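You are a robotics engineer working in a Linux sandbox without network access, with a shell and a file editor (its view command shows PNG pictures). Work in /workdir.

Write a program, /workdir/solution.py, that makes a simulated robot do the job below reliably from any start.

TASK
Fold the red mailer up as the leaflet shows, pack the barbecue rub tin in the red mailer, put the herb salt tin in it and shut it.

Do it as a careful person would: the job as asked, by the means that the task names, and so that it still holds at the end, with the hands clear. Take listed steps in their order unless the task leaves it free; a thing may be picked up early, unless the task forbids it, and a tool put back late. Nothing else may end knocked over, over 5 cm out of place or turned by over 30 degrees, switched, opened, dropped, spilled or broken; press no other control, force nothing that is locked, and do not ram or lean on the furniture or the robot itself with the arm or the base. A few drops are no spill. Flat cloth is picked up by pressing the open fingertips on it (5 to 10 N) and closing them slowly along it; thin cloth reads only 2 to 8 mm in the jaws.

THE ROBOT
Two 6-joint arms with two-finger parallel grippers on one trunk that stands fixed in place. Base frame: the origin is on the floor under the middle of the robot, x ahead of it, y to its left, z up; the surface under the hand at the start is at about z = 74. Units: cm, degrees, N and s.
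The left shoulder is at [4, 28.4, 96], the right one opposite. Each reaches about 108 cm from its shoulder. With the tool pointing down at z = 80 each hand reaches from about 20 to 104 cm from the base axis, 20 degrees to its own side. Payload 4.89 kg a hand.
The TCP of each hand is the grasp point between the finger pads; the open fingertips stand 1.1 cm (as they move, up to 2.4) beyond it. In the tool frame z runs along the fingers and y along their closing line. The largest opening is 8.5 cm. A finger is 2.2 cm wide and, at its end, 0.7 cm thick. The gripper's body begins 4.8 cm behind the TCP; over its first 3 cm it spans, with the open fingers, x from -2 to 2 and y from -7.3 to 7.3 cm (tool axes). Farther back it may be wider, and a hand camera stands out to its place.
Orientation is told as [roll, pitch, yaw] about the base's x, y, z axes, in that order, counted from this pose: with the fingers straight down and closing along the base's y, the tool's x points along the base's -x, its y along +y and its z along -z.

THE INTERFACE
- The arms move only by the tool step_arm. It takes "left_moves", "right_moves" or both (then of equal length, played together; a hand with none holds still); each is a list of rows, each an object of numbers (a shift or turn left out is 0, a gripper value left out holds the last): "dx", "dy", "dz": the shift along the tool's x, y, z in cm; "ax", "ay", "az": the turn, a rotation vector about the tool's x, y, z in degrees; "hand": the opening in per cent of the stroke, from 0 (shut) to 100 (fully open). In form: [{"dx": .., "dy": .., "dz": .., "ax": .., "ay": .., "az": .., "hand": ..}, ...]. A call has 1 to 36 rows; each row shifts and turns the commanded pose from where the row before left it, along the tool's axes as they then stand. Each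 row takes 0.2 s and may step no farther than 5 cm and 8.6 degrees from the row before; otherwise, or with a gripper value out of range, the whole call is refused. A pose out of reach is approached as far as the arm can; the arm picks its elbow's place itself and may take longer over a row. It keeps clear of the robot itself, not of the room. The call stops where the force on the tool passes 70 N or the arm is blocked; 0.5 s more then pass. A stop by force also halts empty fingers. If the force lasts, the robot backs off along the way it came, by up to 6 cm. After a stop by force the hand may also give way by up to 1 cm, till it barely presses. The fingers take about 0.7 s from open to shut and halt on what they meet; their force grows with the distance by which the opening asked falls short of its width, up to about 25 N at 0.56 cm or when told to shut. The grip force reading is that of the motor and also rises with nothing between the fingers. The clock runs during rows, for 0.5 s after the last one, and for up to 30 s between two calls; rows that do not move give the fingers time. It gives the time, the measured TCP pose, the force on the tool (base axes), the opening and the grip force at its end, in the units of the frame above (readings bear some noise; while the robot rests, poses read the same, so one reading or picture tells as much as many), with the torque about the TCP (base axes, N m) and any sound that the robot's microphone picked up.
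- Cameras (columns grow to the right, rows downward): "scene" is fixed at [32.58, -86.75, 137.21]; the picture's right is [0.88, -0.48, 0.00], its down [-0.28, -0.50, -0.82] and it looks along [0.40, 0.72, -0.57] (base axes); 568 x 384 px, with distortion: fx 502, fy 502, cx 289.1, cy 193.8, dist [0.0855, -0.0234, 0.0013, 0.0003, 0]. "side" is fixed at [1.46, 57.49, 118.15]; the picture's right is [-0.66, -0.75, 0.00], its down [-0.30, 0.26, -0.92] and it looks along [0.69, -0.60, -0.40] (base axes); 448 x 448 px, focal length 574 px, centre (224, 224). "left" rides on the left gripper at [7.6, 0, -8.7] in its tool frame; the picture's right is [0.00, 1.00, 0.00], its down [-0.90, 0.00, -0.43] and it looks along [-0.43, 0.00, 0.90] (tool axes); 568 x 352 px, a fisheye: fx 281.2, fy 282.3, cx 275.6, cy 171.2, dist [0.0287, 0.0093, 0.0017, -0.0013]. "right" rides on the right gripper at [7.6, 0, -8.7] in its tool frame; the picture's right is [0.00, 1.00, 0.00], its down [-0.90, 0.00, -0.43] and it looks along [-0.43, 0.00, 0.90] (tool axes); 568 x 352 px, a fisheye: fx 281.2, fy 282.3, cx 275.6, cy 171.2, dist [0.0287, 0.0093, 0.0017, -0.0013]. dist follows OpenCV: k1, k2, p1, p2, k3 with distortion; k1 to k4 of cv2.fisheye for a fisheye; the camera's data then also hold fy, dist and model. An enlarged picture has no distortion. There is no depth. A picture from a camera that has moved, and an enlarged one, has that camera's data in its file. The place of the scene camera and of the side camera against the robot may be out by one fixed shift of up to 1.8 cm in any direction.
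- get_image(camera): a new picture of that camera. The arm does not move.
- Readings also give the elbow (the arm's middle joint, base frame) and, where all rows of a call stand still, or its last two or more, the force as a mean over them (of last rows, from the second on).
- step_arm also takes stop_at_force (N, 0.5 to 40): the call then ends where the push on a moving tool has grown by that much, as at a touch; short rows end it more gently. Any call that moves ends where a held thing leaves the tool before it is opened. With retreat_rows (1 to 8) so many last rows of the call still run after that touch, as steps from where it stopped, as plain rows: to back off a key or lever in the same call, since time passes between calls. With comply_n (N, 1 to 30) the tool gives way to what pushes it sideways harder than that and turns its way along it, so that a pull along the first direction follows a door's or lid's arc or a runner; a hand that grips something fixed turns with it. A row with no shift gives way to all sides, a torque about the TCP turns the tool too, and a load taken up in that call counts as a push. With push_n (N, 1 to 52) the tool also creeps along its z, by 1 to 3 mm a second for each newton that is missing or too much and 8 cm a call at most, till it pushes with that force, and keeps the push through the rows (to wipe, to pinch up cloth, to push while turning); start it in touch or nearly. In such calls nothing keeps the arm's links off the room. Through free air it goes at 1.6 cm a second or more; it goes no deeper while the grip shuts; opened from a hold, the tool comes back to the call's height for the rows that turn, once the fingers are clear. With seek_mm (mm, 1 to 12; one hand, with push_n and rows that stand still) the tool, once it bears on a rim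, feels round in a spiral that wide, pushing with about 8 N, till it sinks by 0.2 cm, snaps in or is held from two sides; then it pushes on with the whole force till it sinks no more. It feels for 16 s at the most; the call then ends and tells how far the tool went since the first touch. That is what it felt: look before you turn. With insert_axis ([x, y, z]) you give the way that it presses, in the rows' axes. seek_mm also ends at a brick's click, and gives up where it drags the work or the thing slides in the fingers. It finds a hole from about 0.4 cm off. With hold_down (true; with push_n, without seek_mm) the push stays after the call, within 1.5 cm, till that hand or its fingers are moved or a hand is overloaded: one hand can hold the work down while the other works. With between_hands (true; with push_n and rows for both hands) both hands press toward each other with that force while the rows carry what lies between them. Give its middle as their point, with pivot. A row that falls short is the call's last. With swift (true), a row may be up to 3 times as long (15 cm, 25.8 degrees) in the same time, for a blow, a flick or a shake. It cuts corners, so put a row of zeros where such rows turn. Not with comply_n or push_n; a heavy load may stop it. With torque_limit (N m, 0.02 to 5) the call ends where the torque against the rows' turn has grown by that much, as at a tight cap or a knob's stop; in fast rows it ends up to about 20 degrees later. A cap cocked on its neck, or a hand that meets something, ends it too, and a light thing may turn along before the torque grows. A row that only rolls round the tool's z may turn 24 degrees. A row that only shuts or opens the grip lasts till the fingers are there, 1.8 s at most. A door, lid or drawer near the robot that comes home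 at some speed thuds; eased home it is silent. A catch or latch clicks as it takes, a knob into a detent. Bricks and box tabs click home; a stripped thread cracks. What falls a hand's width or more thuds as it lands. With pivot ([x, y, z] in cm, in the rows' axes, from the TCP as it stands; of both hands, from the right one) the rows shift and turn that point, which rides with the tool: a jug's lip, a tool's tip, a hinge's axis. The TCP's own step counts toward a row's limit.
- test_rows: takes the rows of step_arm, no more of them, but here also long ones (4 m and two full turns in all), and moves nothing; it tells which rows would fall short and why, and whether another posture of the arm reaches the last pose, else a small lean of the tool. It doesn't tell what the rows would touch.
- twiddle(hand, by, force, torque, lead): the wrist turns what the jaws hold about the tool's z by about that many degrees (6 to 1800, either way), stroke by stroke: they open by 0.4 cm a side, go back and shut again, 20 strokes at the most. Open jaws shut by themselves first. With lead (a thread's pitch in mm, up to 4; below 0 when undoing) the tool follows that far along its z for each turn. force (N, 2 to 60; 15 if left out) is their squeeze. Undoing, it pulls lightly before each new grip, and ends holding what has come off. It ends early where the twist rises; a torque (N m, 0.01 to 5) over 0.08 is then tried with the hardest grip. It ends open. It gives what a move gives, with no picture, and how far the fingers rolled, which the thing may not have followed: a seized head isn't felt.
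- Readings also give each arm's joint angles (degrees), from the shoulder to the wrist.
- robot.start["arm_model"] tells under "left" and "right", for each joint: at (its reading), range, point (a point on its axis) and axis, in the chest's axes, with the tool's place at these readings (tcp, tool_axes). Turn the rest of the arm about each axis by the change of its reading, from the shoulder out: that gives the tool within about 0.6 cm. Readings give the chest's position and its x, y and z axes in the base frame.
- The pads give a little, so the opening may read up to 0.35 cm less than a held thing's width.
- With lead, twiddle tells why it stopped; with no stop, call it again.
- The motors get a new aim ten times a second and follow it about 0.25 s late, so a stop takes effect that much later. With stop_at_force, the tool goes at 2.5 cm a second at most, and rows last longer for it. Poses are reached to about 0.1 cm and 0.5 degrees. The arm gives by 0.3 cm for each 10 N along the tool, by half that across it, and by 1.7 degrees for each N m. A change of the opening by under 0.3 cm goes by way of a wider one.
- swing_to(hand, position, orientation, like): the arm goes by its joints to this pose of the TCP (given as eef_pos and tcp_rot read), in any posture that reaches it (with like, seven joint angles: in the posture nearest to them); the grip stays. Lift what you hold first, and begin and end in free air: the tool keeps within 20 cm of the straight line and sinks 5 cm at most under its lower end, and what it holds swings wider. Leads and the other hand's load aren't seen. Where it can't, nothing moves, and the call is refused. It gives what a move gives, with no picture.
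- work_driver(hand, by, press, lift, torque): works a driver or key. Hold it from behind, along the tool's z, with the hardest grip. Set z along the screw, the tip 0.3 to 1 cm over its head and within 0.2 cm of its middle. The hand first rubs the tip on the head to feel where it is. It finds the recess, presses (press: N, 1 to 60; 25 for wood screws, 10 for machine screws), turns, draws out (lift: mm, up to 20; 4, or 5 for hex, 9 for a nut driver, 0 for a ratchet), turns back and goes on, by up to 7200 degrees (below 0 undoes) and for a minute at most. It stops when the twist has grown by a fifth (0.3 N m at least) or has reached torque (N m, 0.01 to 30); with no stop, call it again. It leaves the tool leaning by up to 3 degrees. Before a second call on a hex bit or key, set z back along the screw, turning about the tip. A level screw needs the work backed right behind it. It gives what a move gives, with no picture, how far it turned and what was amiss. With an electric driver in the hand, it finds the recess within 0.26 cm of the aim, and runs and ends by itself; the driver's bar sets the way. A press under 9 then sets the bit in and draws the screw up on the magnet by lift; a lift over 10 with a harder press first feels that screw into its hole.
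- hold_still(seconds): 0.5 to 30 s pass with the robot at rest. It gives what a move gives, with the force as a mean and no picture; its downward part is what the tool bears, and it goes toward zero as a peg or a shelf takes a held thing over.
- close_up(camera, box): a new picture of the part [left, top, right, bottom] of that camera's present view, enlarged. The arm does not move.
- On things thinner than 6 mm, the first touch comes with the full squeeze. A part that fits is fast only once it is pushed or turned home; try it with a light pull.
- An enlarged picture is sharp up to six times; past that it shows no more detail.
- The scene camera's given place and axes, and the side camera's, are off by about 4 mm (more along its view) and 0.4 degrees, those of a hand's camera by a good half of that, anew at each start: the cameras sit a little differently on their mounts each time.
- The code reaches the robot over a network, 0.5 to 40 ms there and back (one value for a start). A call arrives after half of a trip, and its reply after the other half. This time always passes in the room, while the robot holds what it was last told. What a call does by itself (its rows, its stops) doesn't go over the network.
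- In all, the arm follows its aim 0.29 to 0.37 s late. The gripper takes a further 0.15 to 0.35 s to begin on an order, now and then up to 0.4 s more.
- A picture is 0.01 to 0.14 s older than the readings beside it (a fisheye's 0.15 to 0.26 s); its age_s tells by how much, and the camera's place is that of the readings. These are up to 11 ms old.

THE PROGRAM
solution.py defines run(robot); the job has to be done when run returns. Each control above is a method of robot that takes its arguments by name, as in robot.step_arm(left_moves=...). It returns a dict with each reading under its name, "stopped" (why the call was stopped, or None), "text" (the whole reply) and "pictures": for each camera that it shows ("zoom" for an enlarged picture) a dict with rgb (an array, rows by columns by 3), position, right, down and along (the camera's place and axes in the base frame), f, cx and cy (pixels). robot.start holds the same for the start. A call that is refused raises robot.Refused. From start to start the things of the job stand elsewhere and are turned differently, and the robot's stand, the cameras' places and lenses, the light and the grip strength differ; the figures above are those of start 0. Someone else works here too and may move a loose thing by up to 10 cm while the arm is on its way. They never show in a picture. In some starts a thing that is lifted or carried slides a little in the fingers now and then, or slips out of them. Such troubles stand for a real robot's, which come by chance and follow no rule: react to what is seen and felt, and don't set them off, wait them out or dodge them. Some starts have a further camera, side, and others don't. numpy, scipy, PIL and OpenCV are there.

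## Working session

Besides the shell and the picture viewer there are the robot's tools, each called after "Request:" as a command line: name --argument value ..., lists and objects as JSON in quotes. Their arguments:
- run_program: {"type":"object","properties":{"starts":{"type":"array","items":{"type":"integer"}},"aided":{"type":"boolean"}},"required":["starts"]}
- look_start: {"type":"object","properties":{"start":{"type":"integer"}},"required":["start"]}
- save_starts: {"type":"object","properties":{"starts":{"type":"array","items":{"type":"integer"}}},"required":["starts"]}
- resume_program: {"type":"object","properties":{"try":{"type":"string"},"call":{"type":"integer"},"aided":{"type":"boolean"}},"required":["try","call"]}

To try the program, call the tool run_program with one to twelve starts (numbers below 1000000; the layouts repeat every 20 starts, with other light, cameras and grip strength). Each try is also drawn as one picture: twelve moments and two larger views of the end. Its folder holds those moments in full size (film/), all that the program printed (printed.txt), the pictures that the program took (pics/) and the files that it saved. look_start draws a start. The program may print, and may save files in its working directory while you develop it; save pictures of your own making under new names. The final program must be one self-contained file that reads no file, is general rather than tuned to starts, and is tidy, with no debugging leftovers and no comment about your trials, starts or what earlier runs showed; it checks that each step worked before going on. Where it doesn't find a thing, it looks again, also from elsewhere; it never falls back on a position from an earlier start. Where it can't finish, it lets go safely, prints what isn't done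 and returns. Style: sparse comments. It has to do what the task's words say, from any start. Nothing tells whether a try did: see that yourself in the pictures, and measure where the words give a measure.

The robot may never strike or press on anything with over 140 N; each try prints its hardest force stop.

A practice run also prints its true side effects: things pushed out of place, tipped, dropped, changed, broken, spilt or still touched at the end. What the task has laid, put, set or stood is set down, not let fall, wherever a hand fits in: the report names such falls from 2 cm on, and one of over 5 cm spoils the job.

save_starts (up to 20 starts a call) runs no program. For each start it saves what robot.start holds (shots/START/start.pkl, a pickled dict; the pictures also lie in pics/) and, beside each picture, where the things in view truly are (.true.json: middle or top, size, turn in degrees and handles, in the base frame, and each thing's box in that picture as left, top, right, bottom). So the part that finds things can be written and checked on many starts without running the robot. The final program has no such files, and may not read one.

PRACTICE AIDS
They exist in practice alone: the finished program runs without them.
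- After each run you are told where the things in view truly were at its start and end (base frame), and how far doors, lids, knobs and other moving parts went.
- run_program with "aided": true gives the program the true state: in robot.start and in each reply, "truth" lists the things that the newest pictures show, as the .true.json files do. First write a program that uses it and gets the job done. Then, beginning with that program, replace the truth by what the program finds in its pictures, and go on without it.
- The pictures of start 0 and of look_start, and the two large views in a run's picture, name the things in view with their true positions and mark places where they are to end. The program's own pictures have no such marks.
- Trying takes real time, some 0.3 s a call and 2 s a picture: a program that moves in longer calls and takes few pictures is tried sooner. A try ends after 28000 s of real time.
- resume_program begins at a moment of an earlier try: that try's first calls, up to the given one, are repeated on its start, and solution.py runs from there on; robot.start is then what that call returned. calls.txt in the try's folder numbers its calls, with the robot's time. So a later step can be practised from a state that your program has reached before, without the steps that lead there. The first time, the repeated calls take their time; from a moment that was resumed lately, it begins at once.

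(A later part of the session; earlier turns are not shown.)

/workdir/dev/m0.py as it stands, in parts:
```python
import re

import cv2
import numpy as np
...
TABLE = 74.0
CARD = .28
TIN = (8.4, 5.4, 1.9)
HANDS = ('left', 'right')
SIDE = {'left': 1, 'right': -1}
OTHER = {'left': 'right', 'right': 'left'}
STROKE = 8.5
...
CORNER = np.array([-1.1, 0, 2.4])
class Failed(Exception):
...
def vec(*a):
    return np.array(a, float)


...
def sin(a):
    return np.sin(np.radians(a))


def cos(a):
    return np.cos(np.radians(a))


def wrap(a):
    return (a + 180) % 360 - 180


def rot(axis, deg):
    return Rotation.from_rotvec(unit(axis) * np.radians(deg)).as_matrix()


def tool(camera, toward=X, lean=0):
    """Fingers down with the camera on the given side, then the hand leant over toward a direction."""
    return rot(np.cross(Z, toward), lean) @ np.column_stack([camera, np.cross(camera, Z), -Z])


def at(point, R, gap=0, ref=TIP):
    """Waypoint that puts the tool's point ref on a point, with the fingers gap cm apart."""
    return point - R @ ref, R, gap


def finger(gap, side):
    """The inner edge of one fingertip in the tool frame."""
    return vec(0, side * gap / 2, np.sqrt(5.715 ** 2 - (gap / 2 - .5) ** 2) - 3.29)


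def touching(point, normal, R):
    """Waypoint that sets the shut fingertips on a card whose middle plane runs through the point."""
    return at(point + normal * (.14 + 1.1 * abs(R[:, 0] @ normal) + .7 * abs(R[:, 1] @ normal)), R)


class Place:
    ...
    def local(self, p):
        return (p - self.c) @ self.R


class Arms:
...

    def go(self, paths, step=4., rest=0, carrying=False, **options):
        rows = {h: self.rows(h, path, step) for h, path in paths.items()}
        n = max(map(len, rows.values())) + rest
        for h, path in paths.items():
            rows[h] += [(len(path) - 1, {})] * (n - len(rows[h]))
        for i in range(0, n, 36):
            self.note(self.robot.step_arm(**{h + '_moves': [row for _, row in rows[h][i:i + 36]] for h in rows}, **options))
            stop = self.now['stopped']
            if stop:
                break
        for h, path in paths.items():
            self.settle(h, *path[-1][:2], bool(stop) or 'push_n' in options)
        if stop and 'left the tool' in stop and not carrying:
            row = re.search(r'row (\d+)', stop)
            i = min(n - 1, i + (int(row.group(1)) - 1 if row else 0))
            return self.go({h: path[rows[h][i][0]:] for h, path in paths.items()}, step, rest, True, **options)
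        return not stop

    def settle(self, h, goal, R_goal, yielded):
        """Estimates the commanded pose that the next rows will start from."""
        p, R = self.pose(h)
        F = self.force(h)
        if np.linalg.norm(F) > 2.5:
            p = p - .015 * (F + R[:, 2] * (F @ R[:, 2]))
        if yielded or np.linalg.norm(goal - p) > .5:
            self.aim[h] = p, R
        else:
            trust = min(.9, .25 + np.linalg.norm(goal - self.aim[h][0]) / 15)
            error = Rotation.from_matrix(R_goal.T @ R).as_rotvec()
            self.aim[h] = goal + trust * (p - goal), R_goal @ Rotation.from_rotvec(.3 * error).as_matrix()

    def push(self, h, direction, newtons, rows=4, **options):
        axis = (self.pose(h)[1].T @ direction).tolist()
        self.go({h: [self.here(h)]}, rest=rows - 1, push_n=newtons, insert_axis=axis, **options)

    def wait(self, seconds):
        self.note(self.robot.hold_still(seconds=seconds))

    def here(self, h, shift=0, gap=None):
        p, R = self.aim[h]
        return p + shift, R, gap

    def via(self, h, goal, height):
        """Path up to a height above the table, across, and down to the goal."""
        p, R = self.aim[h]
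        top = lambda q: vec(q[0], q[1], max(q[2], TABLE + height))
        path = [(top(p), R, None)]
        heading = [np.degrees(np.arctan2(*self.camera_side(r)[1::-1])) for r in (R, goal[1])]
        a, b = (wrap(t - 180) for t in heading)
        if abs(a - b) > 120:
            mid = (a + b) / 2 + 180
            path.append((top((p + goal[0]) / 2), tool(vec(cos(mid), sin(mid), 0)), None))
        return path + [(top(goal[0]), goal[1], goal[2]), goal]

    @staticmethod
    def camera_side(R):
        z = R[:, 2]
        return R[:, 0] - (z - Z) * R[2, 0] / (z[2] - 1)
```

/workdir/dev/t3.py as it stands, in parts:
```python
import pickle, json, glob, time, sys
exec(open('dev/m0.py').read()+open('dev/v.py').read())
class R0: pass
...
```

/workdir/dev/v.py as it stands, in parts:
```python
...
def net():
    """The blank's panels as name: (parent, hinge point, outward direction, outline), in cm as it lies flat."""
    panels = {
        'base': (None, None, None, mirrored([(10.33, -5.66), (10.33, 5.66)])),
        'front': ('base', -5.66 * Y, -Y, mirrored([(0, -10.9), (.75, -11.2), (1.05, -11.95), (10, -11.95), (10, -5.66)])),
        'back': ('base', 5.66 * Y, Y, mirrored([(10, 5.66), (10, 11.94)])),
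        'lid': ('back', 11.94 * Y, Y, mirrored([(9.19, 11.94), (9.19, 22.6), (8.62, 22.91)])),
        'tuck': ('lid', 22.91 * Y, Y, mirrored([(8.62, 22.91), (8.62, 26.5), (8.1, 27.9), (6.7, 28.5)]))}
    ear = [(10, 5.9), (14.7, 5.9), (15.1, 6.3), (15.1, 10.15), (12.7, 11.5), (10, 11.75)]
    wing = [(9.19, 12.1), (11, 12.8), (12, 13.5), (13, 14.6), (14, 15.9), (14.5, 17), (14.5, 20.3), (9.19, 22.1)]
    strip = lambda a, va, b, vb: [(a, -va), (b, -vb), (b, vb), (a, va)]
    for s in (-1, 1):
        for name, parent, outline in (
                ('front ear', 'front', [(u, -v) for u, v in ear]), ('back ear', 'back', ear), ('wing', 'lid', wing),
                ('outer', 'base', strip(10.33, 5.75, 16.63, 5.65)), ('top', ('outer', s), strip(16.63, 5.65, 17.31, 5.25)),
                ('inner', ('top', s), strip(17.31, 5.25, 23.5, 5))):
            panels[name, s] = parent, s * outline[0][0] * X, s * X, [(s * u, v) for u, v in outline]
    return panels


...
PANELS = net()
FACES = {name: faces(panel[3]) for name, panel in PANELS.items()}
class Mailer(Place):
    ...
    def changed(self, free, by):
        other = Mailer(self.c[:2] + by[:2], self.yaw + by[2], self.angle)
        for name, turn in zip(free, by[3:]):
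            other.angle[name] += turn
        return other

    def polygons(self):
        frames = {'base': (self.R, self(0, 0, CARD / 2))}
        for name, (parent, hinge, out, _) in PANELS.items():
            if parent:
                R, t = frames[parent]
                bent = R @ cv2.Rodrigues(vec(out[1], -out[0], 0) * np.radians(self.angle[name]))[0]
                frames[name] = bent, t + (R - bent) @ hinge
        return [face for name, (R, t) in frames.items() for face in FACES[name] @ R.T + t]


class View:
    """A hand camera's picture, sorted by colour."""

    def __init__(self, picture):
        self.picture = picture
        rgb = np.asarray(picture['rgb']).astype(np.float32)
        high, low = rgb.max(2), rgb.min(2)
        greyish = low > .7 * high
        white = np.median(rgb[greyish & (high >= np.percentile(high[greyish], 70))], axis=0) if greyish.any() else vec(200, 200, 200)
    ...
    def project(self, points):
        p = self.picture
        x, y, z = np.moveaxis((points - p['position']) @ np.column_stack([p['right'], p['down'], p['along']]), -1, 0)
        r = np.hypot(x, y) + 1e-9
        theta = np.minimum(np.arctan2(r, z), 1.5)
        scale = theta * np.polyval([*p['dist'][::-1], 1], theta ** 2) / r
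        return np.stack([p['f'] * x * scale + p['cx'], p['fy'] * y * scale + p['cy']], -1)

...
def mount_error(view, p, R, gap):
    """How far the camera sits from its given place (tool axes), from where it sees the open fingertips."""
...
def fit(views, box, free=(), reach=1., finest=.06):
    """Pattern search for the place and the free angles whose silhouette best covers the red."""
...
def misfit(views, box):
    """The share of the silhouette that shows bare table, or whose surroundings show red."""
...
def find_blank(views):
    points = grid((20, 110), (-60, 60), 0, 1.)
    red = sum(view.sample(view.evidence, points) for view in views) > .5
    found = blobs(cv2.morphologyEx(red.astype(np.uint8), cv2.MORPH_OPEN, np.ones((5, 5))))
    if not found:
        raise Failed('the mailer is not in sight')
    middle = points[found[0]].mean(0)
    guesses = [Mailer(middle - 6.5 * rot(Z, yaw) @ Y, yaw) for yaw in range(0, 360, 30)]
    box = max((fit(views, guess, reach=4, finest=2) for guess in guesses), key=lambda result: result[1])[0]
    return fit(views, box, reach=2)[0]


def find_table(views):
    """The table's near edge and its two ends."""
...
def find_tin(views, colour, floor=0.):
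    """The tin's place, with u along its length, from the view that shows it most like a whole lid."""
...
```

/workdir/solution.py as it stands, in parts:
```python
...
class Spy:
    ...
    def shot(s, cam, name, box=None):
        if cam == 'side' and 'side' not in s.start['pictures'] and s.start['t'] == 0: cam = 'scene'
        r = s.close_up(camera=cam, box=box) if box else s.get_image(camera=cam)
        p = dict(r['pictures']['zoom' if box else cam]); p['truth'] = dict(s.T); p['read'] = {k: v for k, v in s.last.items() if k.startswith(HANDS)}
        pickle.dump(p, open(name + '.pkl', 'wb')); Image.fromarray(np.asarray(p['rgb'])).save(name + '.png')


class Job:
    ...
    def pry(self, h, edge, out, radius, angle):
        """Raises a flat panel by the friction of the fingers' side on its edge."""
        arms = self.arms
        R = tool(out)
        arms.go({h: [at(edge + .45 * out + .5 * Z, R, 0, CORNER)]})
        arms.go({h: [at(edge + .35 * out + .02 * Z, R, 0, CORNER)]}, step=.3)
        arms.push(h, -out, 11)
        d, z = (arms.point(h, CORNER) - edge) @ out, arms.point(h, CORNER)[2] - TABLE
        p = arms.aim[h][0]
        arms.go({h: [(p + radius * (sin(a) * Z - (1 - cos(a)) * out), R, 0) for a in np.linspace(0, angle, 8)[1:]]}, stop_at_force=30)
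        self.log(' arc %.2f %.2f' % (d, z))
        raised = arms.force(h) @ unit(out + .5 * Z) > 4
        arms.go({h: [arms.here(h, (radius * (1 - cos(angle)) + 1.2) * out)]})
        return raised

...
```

```bash
cd /workdir && python3 - <<'E'
s=open('dev/m0.py').read()
i,j=s.index("    def go(self"),s.index("    def settle(")
s=s[:i]+'''    def go(self, paths, step=4.5, rest=0, carrying=False, **options):
        """Plays the hands' paths together. Returns False at an asked-for touch, fails at any other stop."""
        for _ in range(4):
            rows = {h: self.rows(h, path, step) for h, path in paths.items()}
            n = max(map(len, rows.values())) + rest
            for h, path in paths.items():
                rows[h] += [(len(path) - 1, {})] * (n - len(rows[h]))
            for i in range(0, n, 36):
                self.note(self.robot.step_arm(**{h + '_moves': [row for _, row in rows[h][i:i + 36]] for h in rows}, **options))
                stop = self.now['stopped']
                if stop:
                    break
            for h, path in paths.items():
                self.settle(h, *path[-1][:2], bool(stop) or 'push_n' in options)
            if not stop:
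                if 'push_n' not in options and any(np.linalg.norm(self.pose(h)[0] - paths[h][-1][0]) > 2 for h in paths):
                    raise Failed('a hand fell short of its goal')
                return True
            if 'as was asked' in stop:
                return False
            if carrying or 'left the tool' not in stop:
                break
            # A flap that springs off the fingers ends the call too; the move goes on from there.
            row = re.search(r'row (\\d+)', stop)
            i = min(n - 1, i + (int(row.group(1)) - 1 if row else 0))
            paths = {h: path[rows[h][i][0]:] for h, path in paths.items()}
        raise Failed(stop)

'''+s[j:]
i,j=s.index("    def via(self"),s.index("    @staticmethod")
s=s[:i]+'''    def via(self, h, goal, height):
        """Path up to a height above the table, across, and down to the goal, never winding the wrist past its end."""
        p, R = self.aim[h]
        top = lambda q: vec(q[0], q[1], max(p[2], goal[0][2], TABLE + height))
        path = [(top(p), R, None)]
        a, b = (np.degrees(np.arctan2(*self.camera_side(r)[1::-1])) % 360 for r in (R, goal[1]))
        if abs(a - b) > 120:
            path.append((top((p + goal[0]) / 2), tool(vec(cos((a + b) / 2), sin((a + b) / 2), 0)), None))
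        return path + [(top(goal[0]), goal[1], goal[2]), goal]

'''+s[j:]
open('dev/m0.py','w').write(s)
s=open('dev/v.py').read()
i,j=s.index("    def polygons(self)"),s.index("class View")
s=s[:i]+'''    def frames(self):
        frames = {'base': (self.R, self(0, 0, CARD / 2))}
        for name, (parent, hinge, out, _) in PANELS.items():
            if parent:
                R, t = frames[parent]
                bent = R @ cv2.Rodrigues(vec(out[1], -out[0], 0) * np.radians(self.angle[name]))[0]
                frames[name] = bent, t + (R - bent) @ hinge
        return frames

    def on(self, name, u, v):
        R, t = self.frames()[name]
        return t + R @ vec(u, v, 0)

    def polygons(self):
        return [face for name, (R, t) in self.frames().items() for face in FACES[name] @ R.T + t]

    def slope(self, e):
        return cos(e) * self.v + sin(e) * Z

    def on_lid(self, u, e, r, t=0, q=0):
        """A point r along the lid at elevation e (180 is shut), and q farther along the tuck bent by t."""
        return self(u, 5.66, 6.42) + r * self.slope(e) + q * self.slope(e + t)

    @property
    def elevation(self):
        return self.angle['back'] + self.angle['lid']


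'''+s[j:]
open('dev/v.py','w').write(s)
E
cat > dev/j.py <<'E'


class Job:
    def __init__(self, robot):
        self.robot, self.arms = robot, Arms(robot)
        self.mount = {h: np.zeros(3) for h in HANDS}
        self.box = self.table = None
        self.tins, self.latched = {}, set()

    # Looking

    def view(self, h):
        picture = dict(self.robot.get_image(camera=h)['pictures'][h])
        picture['position'] = picture['position'] + self.arms.pose(h)[1] @ self.mount[h]
        return View(picture)

    def views_from(self, poses):
        self.arms.go({h: self.arms.via(h, pose, 26) for h, pose in poses.items()}, rest=2)
        return [self.view(h) for h in poses]

    def overview(self, x, y, lean):
        return self.views_from({h: at(vec(x, y * SIDE[h], TABLE + 30), tool(-X, X, lean), STROKE) for h in HANDS})

    def survey(self):
        views = self.overview(60, 24, 25)
        for h, view in zip(HANDS, views):
            self.mount[h] = mount_error(view, *self.arms.pose(h), self.arms.gap(h))
        views = [self.view(h) for h in HANDS] + self.overview(62, 24, -10)
        self.table = find_table(views)
        self.box = find_blank(views) or find_blank(self.overview(55, 16, 5))
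        if not self.box:
            raise Failed('the mailer is not in sight')
        for name in TINS:
            self.find(name, views)

    def find(self, name, views=()):
        tin = find_tin(views, TINS[name])
        for place in ((58, 38, 10), (68, 38, -10), (58, 16, 10), (68, 16, -10)):
            tin = tin or find_tin(self.overview(*place), TINS[name])
        if not tin:
            raise Failed(f'the {name} is not in sight')
        self.tins[name] = tin

    def watch(self, h, lean=25, distance=27):
        R = tool(-X, SIDE[h] * Y, lean)
        middle = self.box(0, 3 if self.box.angle['back'] > 30 else 8, 3)
        return at(middle + 5 * SIDE[h] * Y - distance * R[:, 2], R)

    def aside(self, h):
        return self.arms.via(h, self.watch(h, 42, 34), 26)

    def look(self, before, parts):
        """Measures the mailer anew, starting both from what a step should have left and from what was before it."""
        free = list(dict.fromkeys(['front', 'back', 'lid', 'tuck', *parts]))
        for lean, reach in ((25, 1), (38, 4), (15, 4)):
            views = self.views_from({h: self.watch(h, lean) for h in HANDS})
            box, score = fit(views, self.box, free, reach)
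            if misfit(views, box) > .02:
                between = Mailer((before.c + box.c) / 2, before.yaw + wrap(box.yaw - before.yaw) / 2,
                                 {name: (before.angle[name] + self.box.angle[name]) / 2 for name in PANELS})
                for guess in (before, between):
                    other, value = fit(views, fit(views, guess, (), 4, 1)[0], free, 2)
                    if value > 1.005 * score:
                        box, score = other, value
            self.box = box
            if misfit(views, box) < .06:
                return
        raise Failed('the mailer does not look as it should')

    def has_moved(self, h):
        view = self.view(h)
        box, score = fit([view], self.box, (), 2, .12)
        moved = np.linalg.norm(box.c - self.box.c) > 1 and score - view.score(self.box.polygons()) > .05 * view.red.sum()
        if moved:
            self.box = box
        return moved

    def approach(self, h, paths):
        """Moves to just short of the mailer, and makes sure with one hand's camera that it's still in its place."""
        self.arms.go(paths, rest=2)
        if self.has_moved(h):
            raise Failed('the mailer was moved')

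    # Small motions

    def hold(self, h, point, R, others, height, newtons):
        arms = self.arms
        self.approach(h, {h: arms.via(h, at(point + 5 * Z, R), height), **others})
        arms.go({h: [at(point + 1.2 * Z, R)]})
        arms.go({h: [at(point + .3 * Z, R)]}, step=.5, stop_at_force=5)
        arms.push(h, -Z, newtons, hold_down=True)

    def pinch(self, h):
        self.arms.go({h: [self.arms.here(h, gap=0)]}, rest=3)
        self.still_pinched(h)

    def still_pinched(self, h):
        if not .1 < self.arms.gap(h) < .75:
            raise Failed('no card between the fingers')

    def withdraw(self, h, length, gap=None):
        arms = self.arms
        if gap:
            arms.go({h: [arms.here(h, gap=gap)]}, rest=2)
        arms.go({h: [arms.here(h, -length * arms.aim[h][1][:, 2])]})

    def back_off(self):
        for h in HANDS:
            try:
                if self.arms.point(h)[2] < TABLE + 24:
                    self.withdraw(h, 9, self.arms.gap(h) + 1.5)
            except (Failed, self.robot.Refused):
                pass

    # Placing the mailer

    def flat_place(self):
        yaw = 0 if self.box.u[0] > 0 else 180
        return Place((self.table[0] + 13.5, -6 * cos(yaw)), yaw)

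    def facing_place(self):
        return Place((np.clip(58, self.table[0] + 13, self.table[0] + 21), 0), -90)

    def lies_at(self, goal, turn, x, y):
        shift = abs(goal.c - self.box.c)
        return abs(wrap(goal.yaw - self.box.yaw)) < turn and shift[0] < x and shift[1] < y

    def drag(self):
        """Slides the flat blank under two fingertips, which go farther than it does as they slip."""
        arms, box, goal = self.arms, self.box, self.flat_place()
        turn, shift = np.clip(1.45 * wrap(goal.yaw - box.yaw), -80, 80), 1.4 * (goal.c - box.c)
        shift *= 16 / max(16, np.linalg.norm(shift))
        start = box(0, 8 * (box.v @ rot(Z, -turn / 2) @ Y) ** 2)
        end = box.c + shift + rot(Z, turn) @ (start - box.c)
        end[0] = max(end[0], self.table[0] + 3 + 11.5 * abs(sin(turn / 2)))

        def press(h, t, z):
            out = SIDE[h] * rot(Z, (t - .5) * turn) @ Y
            return at(start + t * (end - start) + 11.5 * out + z * Z, tool(SIDE[h] * np.cross(Z, out), out, 8))
        self.approach('left', {h: arms.via(h, press(h, 0, 7), 9) for h in HANDS})
        arms.go({h: [press(h, 0, 1.3)] for h in HANDS})
        arms.go({h: [press(h, 0, -.05)] for h in HANDS}, step=.5)
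        n = int(max(abs(turn) / 5, np.linalg.norm(end - start) / 1.5)) + 2
        arms.go({h: [press(h, t, -.05) for t in np.linspace(0, 1, n + 1)[1:]] for h in HANDS})
        self.box = box.changed((), np.r_[shift[:2], turn] * .67)

    def turn_box(self):
        arms, box, goal = self.arms, self.box, self.facing_place()
        h = 'right' if box.v[1] > 0 else 'left'
        grip = lambda place, z, gap: at(place(0, -5.8, z), tool(SIDE[h] * place.u), gap)
        self.approach(h, {h: arms.via(h, grip(box, 9, 4), 12), OTHER[h]: self.aside(OTHER[h])})
        arms.go({h: [grip(box, 3.2, 4)]})
        self.pinch(h)
        turn = wrap(goal.yaw - box.yaw)
        arms.go({h: [grip(Place(box.c + t * (goal.c - box.c), box.yaw + t * turn), 3.2, 0) for t in np.linspace(0, 1, 16)[1:]]})
        self.box = Mailer(goal.c, goal.yaw, box.angle)
        self.withdraw(h, 7, 3)

    def lay_out(self):
        self.achieve('lay the blank out', self.drag, lambda: self.lies_at(self.flat_place(), 8, 2.2, 3.5), tries=7)

    def face(self):
        self.achieve('turn the mailer to the robot', self.turn_box, lambda: self.lies_at(self.facing_place(), 12, 4, 5))

    # Front and back wall

    def pry(self, h, name, u, v, radius):
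        """Raises a flat panel by the friction of the fingers' side on its edge."""
        arms, out = self.arms, np.sign(v) * self.box.v
        R = tool(out)
        for _ in range(7):
            start = self.box.angle[name]
            if start > 16:
                return
            edge = self.box.on(name, u, v)
            edge[2] = TABLE
            arms.go({h: [at(edge + 1.2 * out + 2.5 * Z, R, 0, CORNER), at(edge + .7 * out + .5 * Z, R, 0, CORNER)]})
            arms.go({h: [at(edge + .6 * out + .02 * Z, R, 0, CORNER)]}, step=.3)
            arms.push(h, -out, 11)
            p, start = arms.aim[h][0], start if start > 5 else 0
            arc = lambda a: radius * (sin(a) * Z + cos(a) * out)
            arms.go({h: [(p + arc(a) - arc(start), R, 0) for a in np.linspace(start, 50, 8)[1:]]}, stop_at_force=30)
            arms.go({h: [arms.here(h, 3.5 * out), at(edge + 2 * out + 12 * Z, R, 0, CORNER)]}, rest=2)
            self.box = fit([self.view(h)], self.box, [name])[0]
        raise Failed(f'the {name} does not come off the table')

    @staticmethod
    def on_wall(hinge, out, angle, lean):
        return touching(hinge + 4.4 * (cos(angle) * out + sin(angle) * Z), sin(angle) * out - cos(angle) * Z, tool(out, out, lean))

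    def front_wall(self):
        if self.box.angle['front'] < 30:
            self.lay_out()
        arms, box = self.arms, self.box
        h = 'right' if box.v[1] > 0 else 'left'
        out = -box.v
        ready = arms.via(h, at(box(3, -14, 8), tool(out), 0, CORNER), 12)
        self.hold(OTHER[h], box(3, 2.5), tool(-out, -out, 30), {h: ready}, 12, 25)
        self.pry(h, 'front', 3, -11.95, 6.3)
        hinge, R = self.box(3, -5.66, .14), tool(out, out, 40)
        arms.go({h: [at(hinge + d * out + z * Z, R, 0, CORNER) for d, z in ((8, 5), (7.2, 1.3))]})
        arms.go({h: [at(hinge + 5 * out + 1.3 * Z, R, 0, CORNER)] +
                    [self.on_wall(hinge, out, a, np.clip(150 - a, 20, 40)) for a in np.linspace(30, 156, 16)]})
        arms.wait(8)
        arms.go({h: [self.on_wall(hinge, out, a, 20) for a in (120, 100, 80, 60)]})
        self.box.angle.update({'front': 88, ('front ear', -1): -25, ('front ear', 1): -25})

    def lift_lid(self, h):
        """Pulls the lid up by its tuck, so that there is room for a finger behind the back wall."""
        arms, box = self.arms, self.box
        out, far = box.v, np.sign(box.u[0])
        near = -far * box.u
        low = np.sign(tool(near)[:, 1] @ out)
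        crease = box.local(box.on('lid', 0, 22.91))
        start = np.degrees(np.arctan2(crease[2], crease[1] - 5.66))

        def grip(a, r, gap):
            point = box(-4 * far, 5.66, .14) + 17.2 * box.slope(a) + r * box.slope(40 + .45 * a)
            return at(point, tool(near, out, 50 - .45 * a), gap)
        if start < 6:
            start, R = 0, tool(near, out, 50)
            path = [at(box(-4 * far, v, z), R, 3.5, finger(3.5, low)) for v, z in ((31, 6), (29.2, .75), (26.8, .75), (25.6, 1.6))]
        else:
            path = arms.via(h, grip(start, 8, 7), 20)
        arms.go({h: path + [grip(start, 2.6, None)]})
        self.pinch(h)
        arms.go({h: [grip(a, 2.6, 0) for a in np.linspace(start, 105, 15)[1:]]})
        arms.wait(3)
        arms.go({h: [grip(a, 2.6, 0) for a in np.linspace(105, 58, 6)[1:]]})
        box.angle.update(back=49, lid=3, tuck=3)
        self.withdraw(h, 5.5, 3)
        arms.go({h: [at(box(far, 27, 18), tool(near, out, 30))]})

    def back_wall(self):
        arms, box = self.arms, self.box
        h = 'left' if box.v[1] > 0 else 'right'
        g, out, far = OTHER[h], box.v, np.sign(box.u[0])
        ready = {h: arms.via(h, at(box(far, 31, 8 if box.elevation < 15 else 18), tool(out), 0, CORNER), 26)}
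        if box.on('tuck', 0, 28.5)[2] < TABLE + 1.7:
            self.hold(g, box(far, 14), tool(-out, -out, 30), ready, 12, 25)
            self.pry(h, 'tuck', far, 28.55, 5.6)
            box, ready = self.box, {}
        self.hold(g, box(far, -2), tool(-out, -out, 18), ready, 5, 30)
        if box.angle['back'] < 30:
            self.lift_lid(h)
        hinge, R = box(far, 5.66, .14), tool(out, out, 44)
        arms.go({h: [at(box(far, 27, 8), R)]})
        arms.go({h: [at(box(far, 22, 2.2), R), at(box(far, 11, 2.2), R), self.on_wall(hinge, out, 50, 44)]}, step=2.5)
        arms.go({h: [self.on_wall(hinge, out, a, np.clip(160 - a, 32, 44)) for a in np.linspace(50, 151, 13)[1:]]})
        arms.wait(8)
        box.angle.update(back=78, lid=-24, tuck=2)
        arms.go({h: [self.on_wall(hinge, out, a, 44) for a in (120, 100, 80, 60)] +
                    [at(box(far, 24, 4), R), at(box(-8 * far, 28, 14), tool(-far * box.u, out, 30))]})
        self.withdraw(g, 12)

    # Ears and side walls

    def ear(self, h, part):
        arms, box = self.arms, self.box
        end = 1 if part == 'back' else -1
        name, out, wall = (part + ' ear', -SIDE[h]), -SIDE[h] * box.u, end * box.v
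        start, tilt = box.angle[name], rot(np.cross(Z, wall), 2)
        sag = (.1 + 3.5 * cos(box.angle[part])) * wall

        def grip(a, gap, shift=0):
            along = cos(a) * out - sin(a) * wall
            point = box(0, 5.66 * end, .14) + 10 * out + tilt @ (4 * along + 3 * Z)
            return at(point + shift, tilt @ tool(end * along, along, 22), gap)
        axis = grip(start, 0)[1][:, 2]
        arms.go({h: arms.via(h, grip(start, 4, sag - 5 * axis), 10) + [grip(start, 4, sag), grip(start, 3.4)]})
        self.pinch(h)
        box.angle[name] = 45
        arms.go({h: [grip(a, 0) for a in np.linspace(start, 152, int((152 - start) / 7.5) + 2)[1:]]})
        self.still_pinched(h)
        arms.wait(7)
        arms.go({h: [grip(a, 0) for a in np.linspace(152, 92, 9)[1:]]})
        box.angle[name] = 90
        self.withdraw(h, 6, 2)

    def ears(self, h):
        self.face()
        box, s = self.box, -SIDE[h]
        out = s * box.u
        ready = self.arms.via(h, at(box(17 * s, 3, 10), tool(out, out, 22)), 12)
        self.hold(OTHER[h], box(-14 * s, 0), tool(-out, -out, 25), {h: ready}, 12, 15)
        for part in ('back', 'front'):
            if box.angle[part + ' ear', s] < 70:
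                self.ear(h, part)

    def clamp(self, g, others, by_ear=False):
        """Takes the mailer by its front wall, or by a back ear so as to hold the back wall upright.

        Returns the waypoint for each tilt of the mailer toward that hand."""
        arms, box = self.arms, self.box
        own = -SIDE[g] * box.u
        if by_ear:
            point, R = box(0, 3.3, 3.2) + 10 * own, tool(-box.v, -box.v, 8)
        else:
            point, R = box(0, -5.8, 3) + 3.5 * own, tool(own, own, 25)
        self.approach(g, {g: arms.via(g, at(point - 6 * R[:, 2], R, 3.5), 12), **others})
        arms.go({g: [at(point, R, 3.5)]})
        self.pinch(g)
        if by_ear:
            upright, hinge = rot(box.u, np.clip(91.5 - box.angle['back'], 0, 24)), box(0, 5.66, .14)
            point, R = hinge + upright @ (point - hinge), upright @ R
            arms.go({g: [at(point, R)]})

        def held(tilt):
            T, pivot = rot(np.cross(Z, own), tilt), box.c + 10.33 * own
            return at(pivot + T @ (point - pivot), T @ R)
        return held

    def side_wall(self, h):
        self.face()
        arms, box = self.arms, self.box
        s, g = -SIDE[h], OTHER[h]
        out = s * box.u
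        low = np.sign(tool(-box.v)[:, 1] @ out)
        sweep = lambda u, z, lean, gap: at(box(u * s, 2.7, z), tool(-box.v, out, lean), gap, finger(gap, low))
        astride = lambda u, z, lean, gap: at(box(u * s, 2.7, z), tool(-box.v, -box.v, lean), gap)
        held = self.clamp(g, {h: arms.via(h, sweep(26, 3, 45, 0), 12)}, by_ear=-s not in self.latched)
        arms.go({g: [held(3), held(6)], h: [sweep(26, .75, 45, 0)]})
        arms.go({h: [sweep(21.5, .75, 45, 0), sweep(21, 2.5, 45, 0)]}, step=2)
        arms.go({g: [held(3), held(0)]})
        box.angle.update({(part, s): 45 for part in ('outer', 'top', 'inner')})
        arms.go({h: [sweep(u, z, 45, 0) for u, z in ((18.5, 6), (15, 8.3), (11, 9), (8.3, 8.8))]}, step=2)
        arms.go({h: [sweep(12.5, 5.5, 50, 5.5)]}, rest=2)
        arms.go({h: [sweep(10.6, 4.3, lean, 5.5) for lean in (50, 41, 33, 25, 16, 8, 0)]}, step=1)
        arms.go({h: [astride(8.8, 3.8, 0, 5.5), astride(9, 3.6, 0, 3.5)]}, rest=2)
        arms.go({h: [astride(9.1, 2.8, 18, 3.5), astride(9.2, 1.9, 37, 3.5)]}, step=1)
        arms.clicks = 0
        for z in (1.9, 1.6, 2.2):
            arms.go({h: [astride(10, z, 37, 2.5), astride(10, z, 37, 0)]}, rest=4)
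            arms.go({h: [astride(10, z, 37, .75)]}, rest=3)
            arms.go({h: [astride(10, .7, 37, .75)]}, step=.2, stop_at_force=30)
            if arms.clicks > 1:
                break
        if arms.clicks:
            self.latched.add(s)
            box.angle.update({(part, s): 90 for part in ('outer', 'top', 'inner')}, back=90, front=89)
        arms.go({h: [arms.here(h, gap=3)]}, rest=2)
        arms.go({h: [at(box(10 * s, 2, 11), tool(-box.v, -box.v, 30), 3)]})
        self.withdraw(g, 10, 3)

    # Tins

    def pick(self, name):
        arms = self.arms
        h = 'left' if self.tins[name].c[1] > self.box.c[1] else 'right'

        def over(z):
            tin = self.tins[name]
            return at(tin(0, 0, z), tool(-tin.u if tin.u[0] > 0 else tin.u), 8.3)
        paths = {h: arms.via(h, over(10), 26), OTHER[h]: self.aside(OTHER[h])}
        for _ in range(4):
            arms.go(paths, rest=2)
            expected = self.tins[name]
            self.find(name, [self.view(h)])
            if np.linalg.norm(self.tins[name].c - expected.c) < 2 and arms.point(h)[2] < TABLE + 12:
                break
            paths = {h: arms.via(h, over(10), 26)}
        arms.go({h: [over(4), over(2.5)]})
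        if not arms.go({h: [over(.1)]}, step=.5, stop_at_force=12):
            raise Failed(f'the fingers came down on the {name}')
        arms.go({h: [arms.here(h, gap=0)]}, rest=3)
        self.still_held(h)
        return h

    def still_held(self, h):
        if abs(self.arms.gap(h) - TIN[1]) > .5:
            raise Failed('no tin between the fingers')

    def set_down(self, h):
        arms = self.arms
        arms.go({h: [arms.here(h, (TABLE + .05 - arms.point(h)[2]) * Z)]}, step=.4, stop_at_force=4, carrying=True)
        arms.go({h: [arms.here(h, gap=6.4)]}, rest=2)

    def carry(self, h, path):
        try:
            self.arms.go({h: path}, step=3, rest=1, carrying=True)
            self.still_held(h)
        except Failed:
            if self.arms.gap(h) > 1.5:
                self.set_down(h)
            raise

    def see_tin(self, h, name):
        arms = self.arms
        arms.go({h: [arms.here(h, (TABLE + 14 - arms.point(h)[2]) * Z)]}, rest=2)
        self.find(name, [self.view(h)])

    def spot(self, name):
        """A place for a tin that is clear of the folding."""
        edge, right, left = self.table
        tin = self.tins[name]
        y = min(44, left - 4.5) if tin.c[1] > self.box.c[1] else max(-44, right + 4.5)
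        others = [other.c for key, other in self.tins.items() if key != name]
        places = [vec(x, y, TABLE) for x in (np.clip(tin.c[0], edge + 10, edge + 28), edge + 10, edge + 28)]
        return next((p for p in places if np.linalg.norm(p - others[0]) > 13), places[0])

    def is_parked(self, name):
        return abs(self.tins[name].c[1]) > abs(self.spot(name)[1]) - 1.5

    def park(self, name):
        h = self.pick(name)
        self.carry(h, [self.arms.here(h, 1.5 * Z), at(self.spot(name) + 1.6 * Z, tool(-X))])
        self.set_down(h)
        self.see_tin(h, name)

    def is_packed(self, name):
        u, v, _ = abs(self.box.local(self.tins[name].c))
        return u < 7.6 and v < 3.6

    def pack(self, name):
        self.face()
        arms, h = self.arms, self.pick(name)
        own = -SIDE[h]
        place = lambda u, z, gap=0: at(self.box(u, .3, z), tool(-self.box.v), gap)
        lane = max(28, abs(self.box.local(arms.point(h))[0]))
        self.carry(h, [arms.here(h, 1.5 * Z), place(lane * own, 1.6), place(24 * own, 1.6)])
        self.has_moved(OTHER[h])
        first = [tin for key, tin in self.tins.items() if key != name and self.is_packed(key)]
        s = -np.sign(self.box.local(first[0].c)[0]) if first else own
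        self.carry(h, [place(20 * own, 1.6), place(18 * own, 8.5), place(2.4 * s, 8.5), place(2.4 * s, 2.8)])
        self.set_down(h)
        if not first:
            # The hand is too wide to set a tin by the wall, so the first one is slid there.
            arms.go({h: [place(2.4 * s, 4, 6.4), place(0, 4)]}, rest=2)
            arms.go({h: [place(-1.9 * s, 4), place(-1.9 * s, 2.6)]})
            if arms.go({h: [place(-1.9 * s, .8), place(1.5 * s, .8)]}, step=.5, stop_at_force=10):
                arms.go({h: [place(.5 * s, .8)]})
        self.see_tin(h, name)

    # Lid

    def wing(self, h):
        self.face()
        arms, box = self.arms, self.box
        name, out = ('wing', -SIDE[h]), -SIDE[h] * box.u
        start, elevation = box.angle[name], box.elevation

        def grip(a, gap, e, back=0):
            tilt = rot(np.cross(Z, box.v), 90 - e)
            along = cos(a) * out - sin(a) * box.v
            R = tilt @ tool(along, along, 22)
            return at(box.on_lid(0, e, 6.7) + 9.19 * out + 3.6 * tilt @ along - back * R[:, 2], R, gap)
        self.clamp(OTHER[h], {h: arms.via(h, grip(start, 5, elevation, 6), 22)})
        arms.go({h: [grip(start, 5, elevation)]})
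        self.pinch(h)
        box.angle[name] = 45
        angles = np.linspace(start, 155, int((155 - start) / 7.5) + 2)[1:]
        arms.go({h: [grip(a, 0, np.interp(a - start, (0, 60), (elevation, 80))) for a in angles]})
        self.still_pinched(h)
        arms.wait(8)
        arms.go({h: [grip(a, 0, 80) for a in np.linspace(155, 94, 9)[1:]]})
        box.angle[name] = 88
        self.withdraw(h, 8, 3)
        self.withdraw(OTHER[h], 10, 3)

    def tuck(self):
        self.face()
        arms, box, h = self.arms, self.box, 'right'
        e, t = box.elevation, box.angle['tuck']
        grip = lambda e, t, gap, q=3: at(box.on_lid(0, e, 10.97, t, q), tool(box.u, box.v, 90 - e - t), gap)
        self.approach('left', {'left': self.aside('left'), h: arms.via(h, grip(e, t, 6, 8), 28)})
        arms.go({h: [grip(e, t, 6)]})
        self.pinch(h)
        arms.go({h: [grip(e + k * (70 - e), t + k * (108 - t), 0) for k in np.linspace(0, 1, 16)[1:]]})
        self.still_pinched(h)
        arms.wait(4)
        arms.go({h: [grip(70 + 45 * k, 108 - 48 * k, 0) for k in np.linspace(0, 1, 8)[1:]] + [grip(e, 60, 0) for e in (109, 103, 97)]})
        box.angle.update(lid=4, tuck=58)
        self.withdraw(h, 6, 3)

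    def shut(self):
        """One hand straddles the lid's front crease and steers the tuck in, the other backs the mailer up."""
        self.face()
        arms, box, h, g = self.arms, self.box, 'right', 'left'
        e, t = box.elevation, box.angle['tuck']
        back = np.sign(tool(box.u)[:, 1] @ box.v)
        top = lambda e: box.on_lid(0, e, 8.2) + .14 * box.slope(e - 90)
        press = lambda e, lean: at(top(e), tool(box.u, box.v, lean), 5, finger(5, back))

        def straddle(e, t, off=0):
            front = box.on_lid(0, e, 10.97, t, 2.8) + (.14 + off) * box.slope(e + t - 90)
            gap = np.linalg.norm(front - top(e))
            return at(front, tool(box.u, box.v, min(25, 180 - e - t / 2)), gap, finger(gap, -back))
        self.approach(g, {g: self.aside(g), h: arms.via(h, straddle(e, t, 3), 26)})
        if e < 155:
            arms.go({h: [straddle(e + k * (135 - e), t + k * (85 - t)) for k in np.linspace(0, 1, 9)]})
            R = rot(box.u, -15) @ tool(-box.u, -box.u, 25)
            arms.go({g: arms.via(g, at(box(0, 8.5, 3), R), 16) + [at(box(0, 6.5, 3), R)]})
            way = (138, 96), (141, 106), (143, 115), (148, 115), (153, 114), (157, 111), (160, 108)
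            arms.go({h: [straddle(*p) for p in way]}, step=.7)
        arms.go({h: [press(161, -25), press(163, -12)]}, step=.7, rest=2)
        arms.go({h: [press(e, -5) for e in (170, 175, 181)]}, step=.7, stop_at_force=20)
        arms.wait(8)
        box.angle.update(lid=90, tuck=89)
        arms.go({h: [arms.here(h, 12 * Z)], g: [arms.here(g, 12 * Z + 2 * box.v)]})
        arms.wait(3)

    # The whole job

    def achieve(self, what, action, done, parts=(), tin=None, tries=4):
        """Repeats a step until a fresh look shows it done."""
        trouble = ''
        for _ in range(tries):
            if done():
                return
            before = self.box.changed((), np.zeros(3))
            try:
                action()
            except (Failed, self.robot.Refused) as error:
                trouble = f' ({error})'
                self.back_off()
                if tin:
                    self.find(tin)
            self.look(before, parts)
        if not done():
            raise Failed(f'could not {what}{trouble}')

    def steps(self):
        bent = lambda least, *names: lambda: all(self.box.angle[name] > least for name in names)
        for name in TINS:
            yield f'move the {name} aside', partial(self.park, name), partial(self.is_parked, name), (), name
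        yield 'raise the front wall', self.front_wall, bent(79, 'front'), [('front ear', -1), ('front ear', 1)]
        yield 'raise the back wall', self.back_wall, bent(67, 'back')
        for h in ('right', 'left'):
            ears = [(name, -SIDE[h]) for name in ('front ear', 'back ear')]
            yield f'fold the {h} ears in', partial(self.ears, h), bent(70, *ears), ears
        for h in HANDS:
            s = -SIDE[h]
            parts = [(name, s) for name in ('outer', 'top', 'inner')]
            yield f'lock the {h} side wall', partial(self.side_wall, h), lambda: s in self.latched and bent(78, parts[0])(), parts
        for name in TINS:
            yield f'pack the {name}', partial(self.pack, name), partial(self.is_packed, name), (), name
        for h in HANDS:
            wing = 'wing', -SIDE[h]
            yield f'fold the {h} wing', partial(self.wing, h), bent(72, wing), [wing]
        yield 'fold the tuck', self.tuck, bent(35, 'tuck')
        yield 'shut the lid', self.shut, lambda: self.box.elevation > 174

    def work(self):
        steps, what = self.steps(), 'find the things'
        try:
            self.survey()
            for what, *step in steps:
                self.achieve(what, *step)
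        except (Failed, self.robot.Refused) as error:
            self.back_off()
            print(f'Stopped: {error}. Not done: ' + ', '.join([what] + [step[0] for step in steps]) + '.')
        else:
            print('Both tins are packed and the mailer is shut.')
E
python3 - <<'E'
s=open('/workdir/dev/m0.py').read()
s=s.replace("import re\n","import re\nfrom functools import partial\n").replace("TIN = (8.4, 5.4, 1.9)\n","TIN = (8.4, 5.4, 1.9)\nTINS = {'barbecue rub tin': 'yellow', 'herb salt tin': 'green'}\n")
open('/workdir/dev/m0.py','w').write(s)
s=open('/workdir/dev/v.py').read()
s=s.replace("        raise Failed('the mailer is not in sight')\n","        return None\n")
open('/workdir/dev/v.py','w').write(s)
E
cat > dev/dbg.py <<'E'


import pickle, sys, time
from PIL import Image
np.set_printoptions(precision=2, suppress=True, linewidth=200)
LOG = []
def say(*a):
    if not LOG: LOG.append(open('log.txt', 'w'))
    print(*a, file=LOG[0], flush=True)
TN = {'front': 'front wall', 'back': 'back wall', 'lid': 'lid', 'tuck': 'tuck flap'}
for _s, _w in ((-1, 'left'), (1, 'right')):
    for _k, _n in (('front ear', 'front ear'), ('back ear', 'back ear'), ('wing', 'lid wing'), ('outer', 'outer wall'), ('top', 'wall top'), ('inner', 'inner wall')):
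        TN[_k, _s] = _w + ' ' + _n
def short(k):
    return k[0] if isinstance(k, str) else 'LR'[k[1] > 0] + ''.join(w[0] for w in k[0].split())
class Spy:
    def __init__(s, robot):
        s.r = robot; s.T = {}; s.start = robot.start; s.Refused = robot.Refused; s.n = 0; s.last = robot.start; s.old = {}; s.note(robot.start, '')
    def note(s, r, k):
        for t in r.get('truth') or []: s.T[t['name'].replace('red mailer ', '')] = t
        if k in ('step_arm', 'hold_still'):
            s.last = r
            f = sys._getframe(2); names = []
            while f and len(names) < 2:
                if f.f_code.co_name not in ('go', 'push', 'wait', 'f'): names.append(f'{f.f_code.co_name}:{f.f_lineno}')
                f = f.f_back
            new = {k: round(s.T[n]['now']) for k, n in TN.items() if n in s.T}
            m = s.T.get('red mailer')
            pose = (*m['centre'][:2], m['yaw']) if m else ''
            ch = ' '.join(f'{short(k)}={v}' for k, v in new.items() if abs(s.old.get(k, 0) - v) > 1)
            s.old.update({k: v for k, v in new.items() if abs(s.old.get(k, 0) - v) > 1})
            say(f" {s.n} {r['t']:.0f}s", '<'.join(names), pose if pose != s.old.get('pose') else '', ch,
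                *[f"{h[0]}{r[h + '_grip_width']:.2f}" + (str(np.round(r[h + '_wrist_force']).astype(int)) if np.linalg.norm(r[h + '_wrist_force']) > 3 else '') for h in HANDS])
            s.old['pose'] = pose
            if r.get('stopped') and 'as was asked' not in r['stopped']: say('  !', s.n, r['stopped'][:120])
            for w in ('heard', 'short by'):
                i = r.get('text', '').find(w)
                if i >= 0: say('  *', s.n, r['text'][max(0, i - 60 * (w != 'heard')):i + 40].replace('\n', ' '))
        return r
    def __getattr__(s, k):
        def f(**kw):
            s.n += 1
            return s.note(getattr(s.r, k)(**kw), k)
        return f
    def box(s):
        m = s.T.get('red mailer')
        if m: return Mailer(m['centre'], m['yaw'], {k: s.T.get(TN.get(k), {}).get('now', 0) for k in PANELS})
_fit, _misfit = fit, misfit
class Dev(Job):
    seen = []
    def dump(self, b): return b and dict(c=b.c, yaw=b.yaw, angle=dict(b.angle))
    def view(self, h):
        v = super().view(h); self.seen = self.seen[-1:] + [v]
        p = {k: x for k, x in v.picture.items() if k != 'rgb'}; n = self.robot.n
        Image.fromarray(np.asarray(v.picture['rgb'])).save(f'v{n:03d}.png')
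        pickle.dump(dict(p=p, h=h, by=sys._getframe(1).f_code.co_name, truth=self.dump(self.robot.box()), est=self.dump(self.box), T=dict(self.robot.T)), open(f'v{n:03d}.pkl', 'wb'))
        return v
    def report(self, tag, views):
        b, t = self.box, self.robot.box()
        line = ' '.join(f'{short(k)}={v:.0f}' + (f'({t.angle[k]:.0f})' if t else '') for k, v in b.angle.items() if abs(v) > 1.5 or t and abs(t.angle[k]) > 1.5)
        say(f'# {self.robot.n} {tag} mis %.3f' % misfit(views, b), b.c[:2], '%.1f' % wrap(b.yaw), *(('err', (b.c - t.c)[:2], '%.1f' % wrap(b.yaw - t.yaw)) if t else ()), line)
        pickle.dump(dict(box=self.dump(b), mount=self.mount, table=self.table, latched=self.latched, tins={k: (p.c, p.yaw) for k, p in self.tins.items()}), open(f's{self.robot.n:03d}.state', 'wb'))
    def survey(self):
        super().survey(); say('# table', self.table, self.mount); self.report('survey', self.seen)
    def look(self, before, parts):
        t0 = time.process_time()
        try: super().look(before, parts)
        finally: self.report('look %.1fs' % (time.process_time() - t0), self.seen)
    def has_moved(self, h):
        b = self.box; r = super().has_moved(h); v = self.seen[-1]
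        q, sc = fit([v], b, (), 2, .12)
        say(f'# {self.robot.n} moved? {r} %.2f %.3f' % (np.linalg.norm(q.c - b.c), (sc - v.score(b.polygons())) / (1 + v.red.sum())))
        return r
    def pry(self, h, name, *a):
        try: super().pry(h, name, *a)
        finally: self.report('pry', self.seen[-1:])
    def find(self, name, views=()):
        super().find(name, views); p, t = self.tins[name], self.robot.T.get(name)
        say(f'# {self.robot.n} tin', name[:4], p.c[:2], '%.0f' % p.yaw, *(('err', p.c[:2] - t['centre'][:2], '%.0f' % (wrap(2 * (p.yaw - t['yaw'])) / 2)) if t else ()))
    def achieve(self, what, action, *a, **k):
        def act():
            say('## ' + what)
            try: action()
            except Exception as e:
                say('## FAILED', repr(e)[:150]); raise
        super().achieve(what, act, *a, **k)
E
cat > dev/run.py <<'E'


def run(robot):
    Dev(Spy(robot)).work()
E
cat > dev/mk.sh <<'E'
cd /workdir; cat dev/m0.py dev/v.py dev/j.py dev/dbg.py dev/run.py > solution.py; python3 -c "import solution"; python3 -m pyflakes solution.py 2>/dev/null; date
E
sh dev/mk.sh
```

```text
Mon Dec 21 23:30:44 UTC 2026
```

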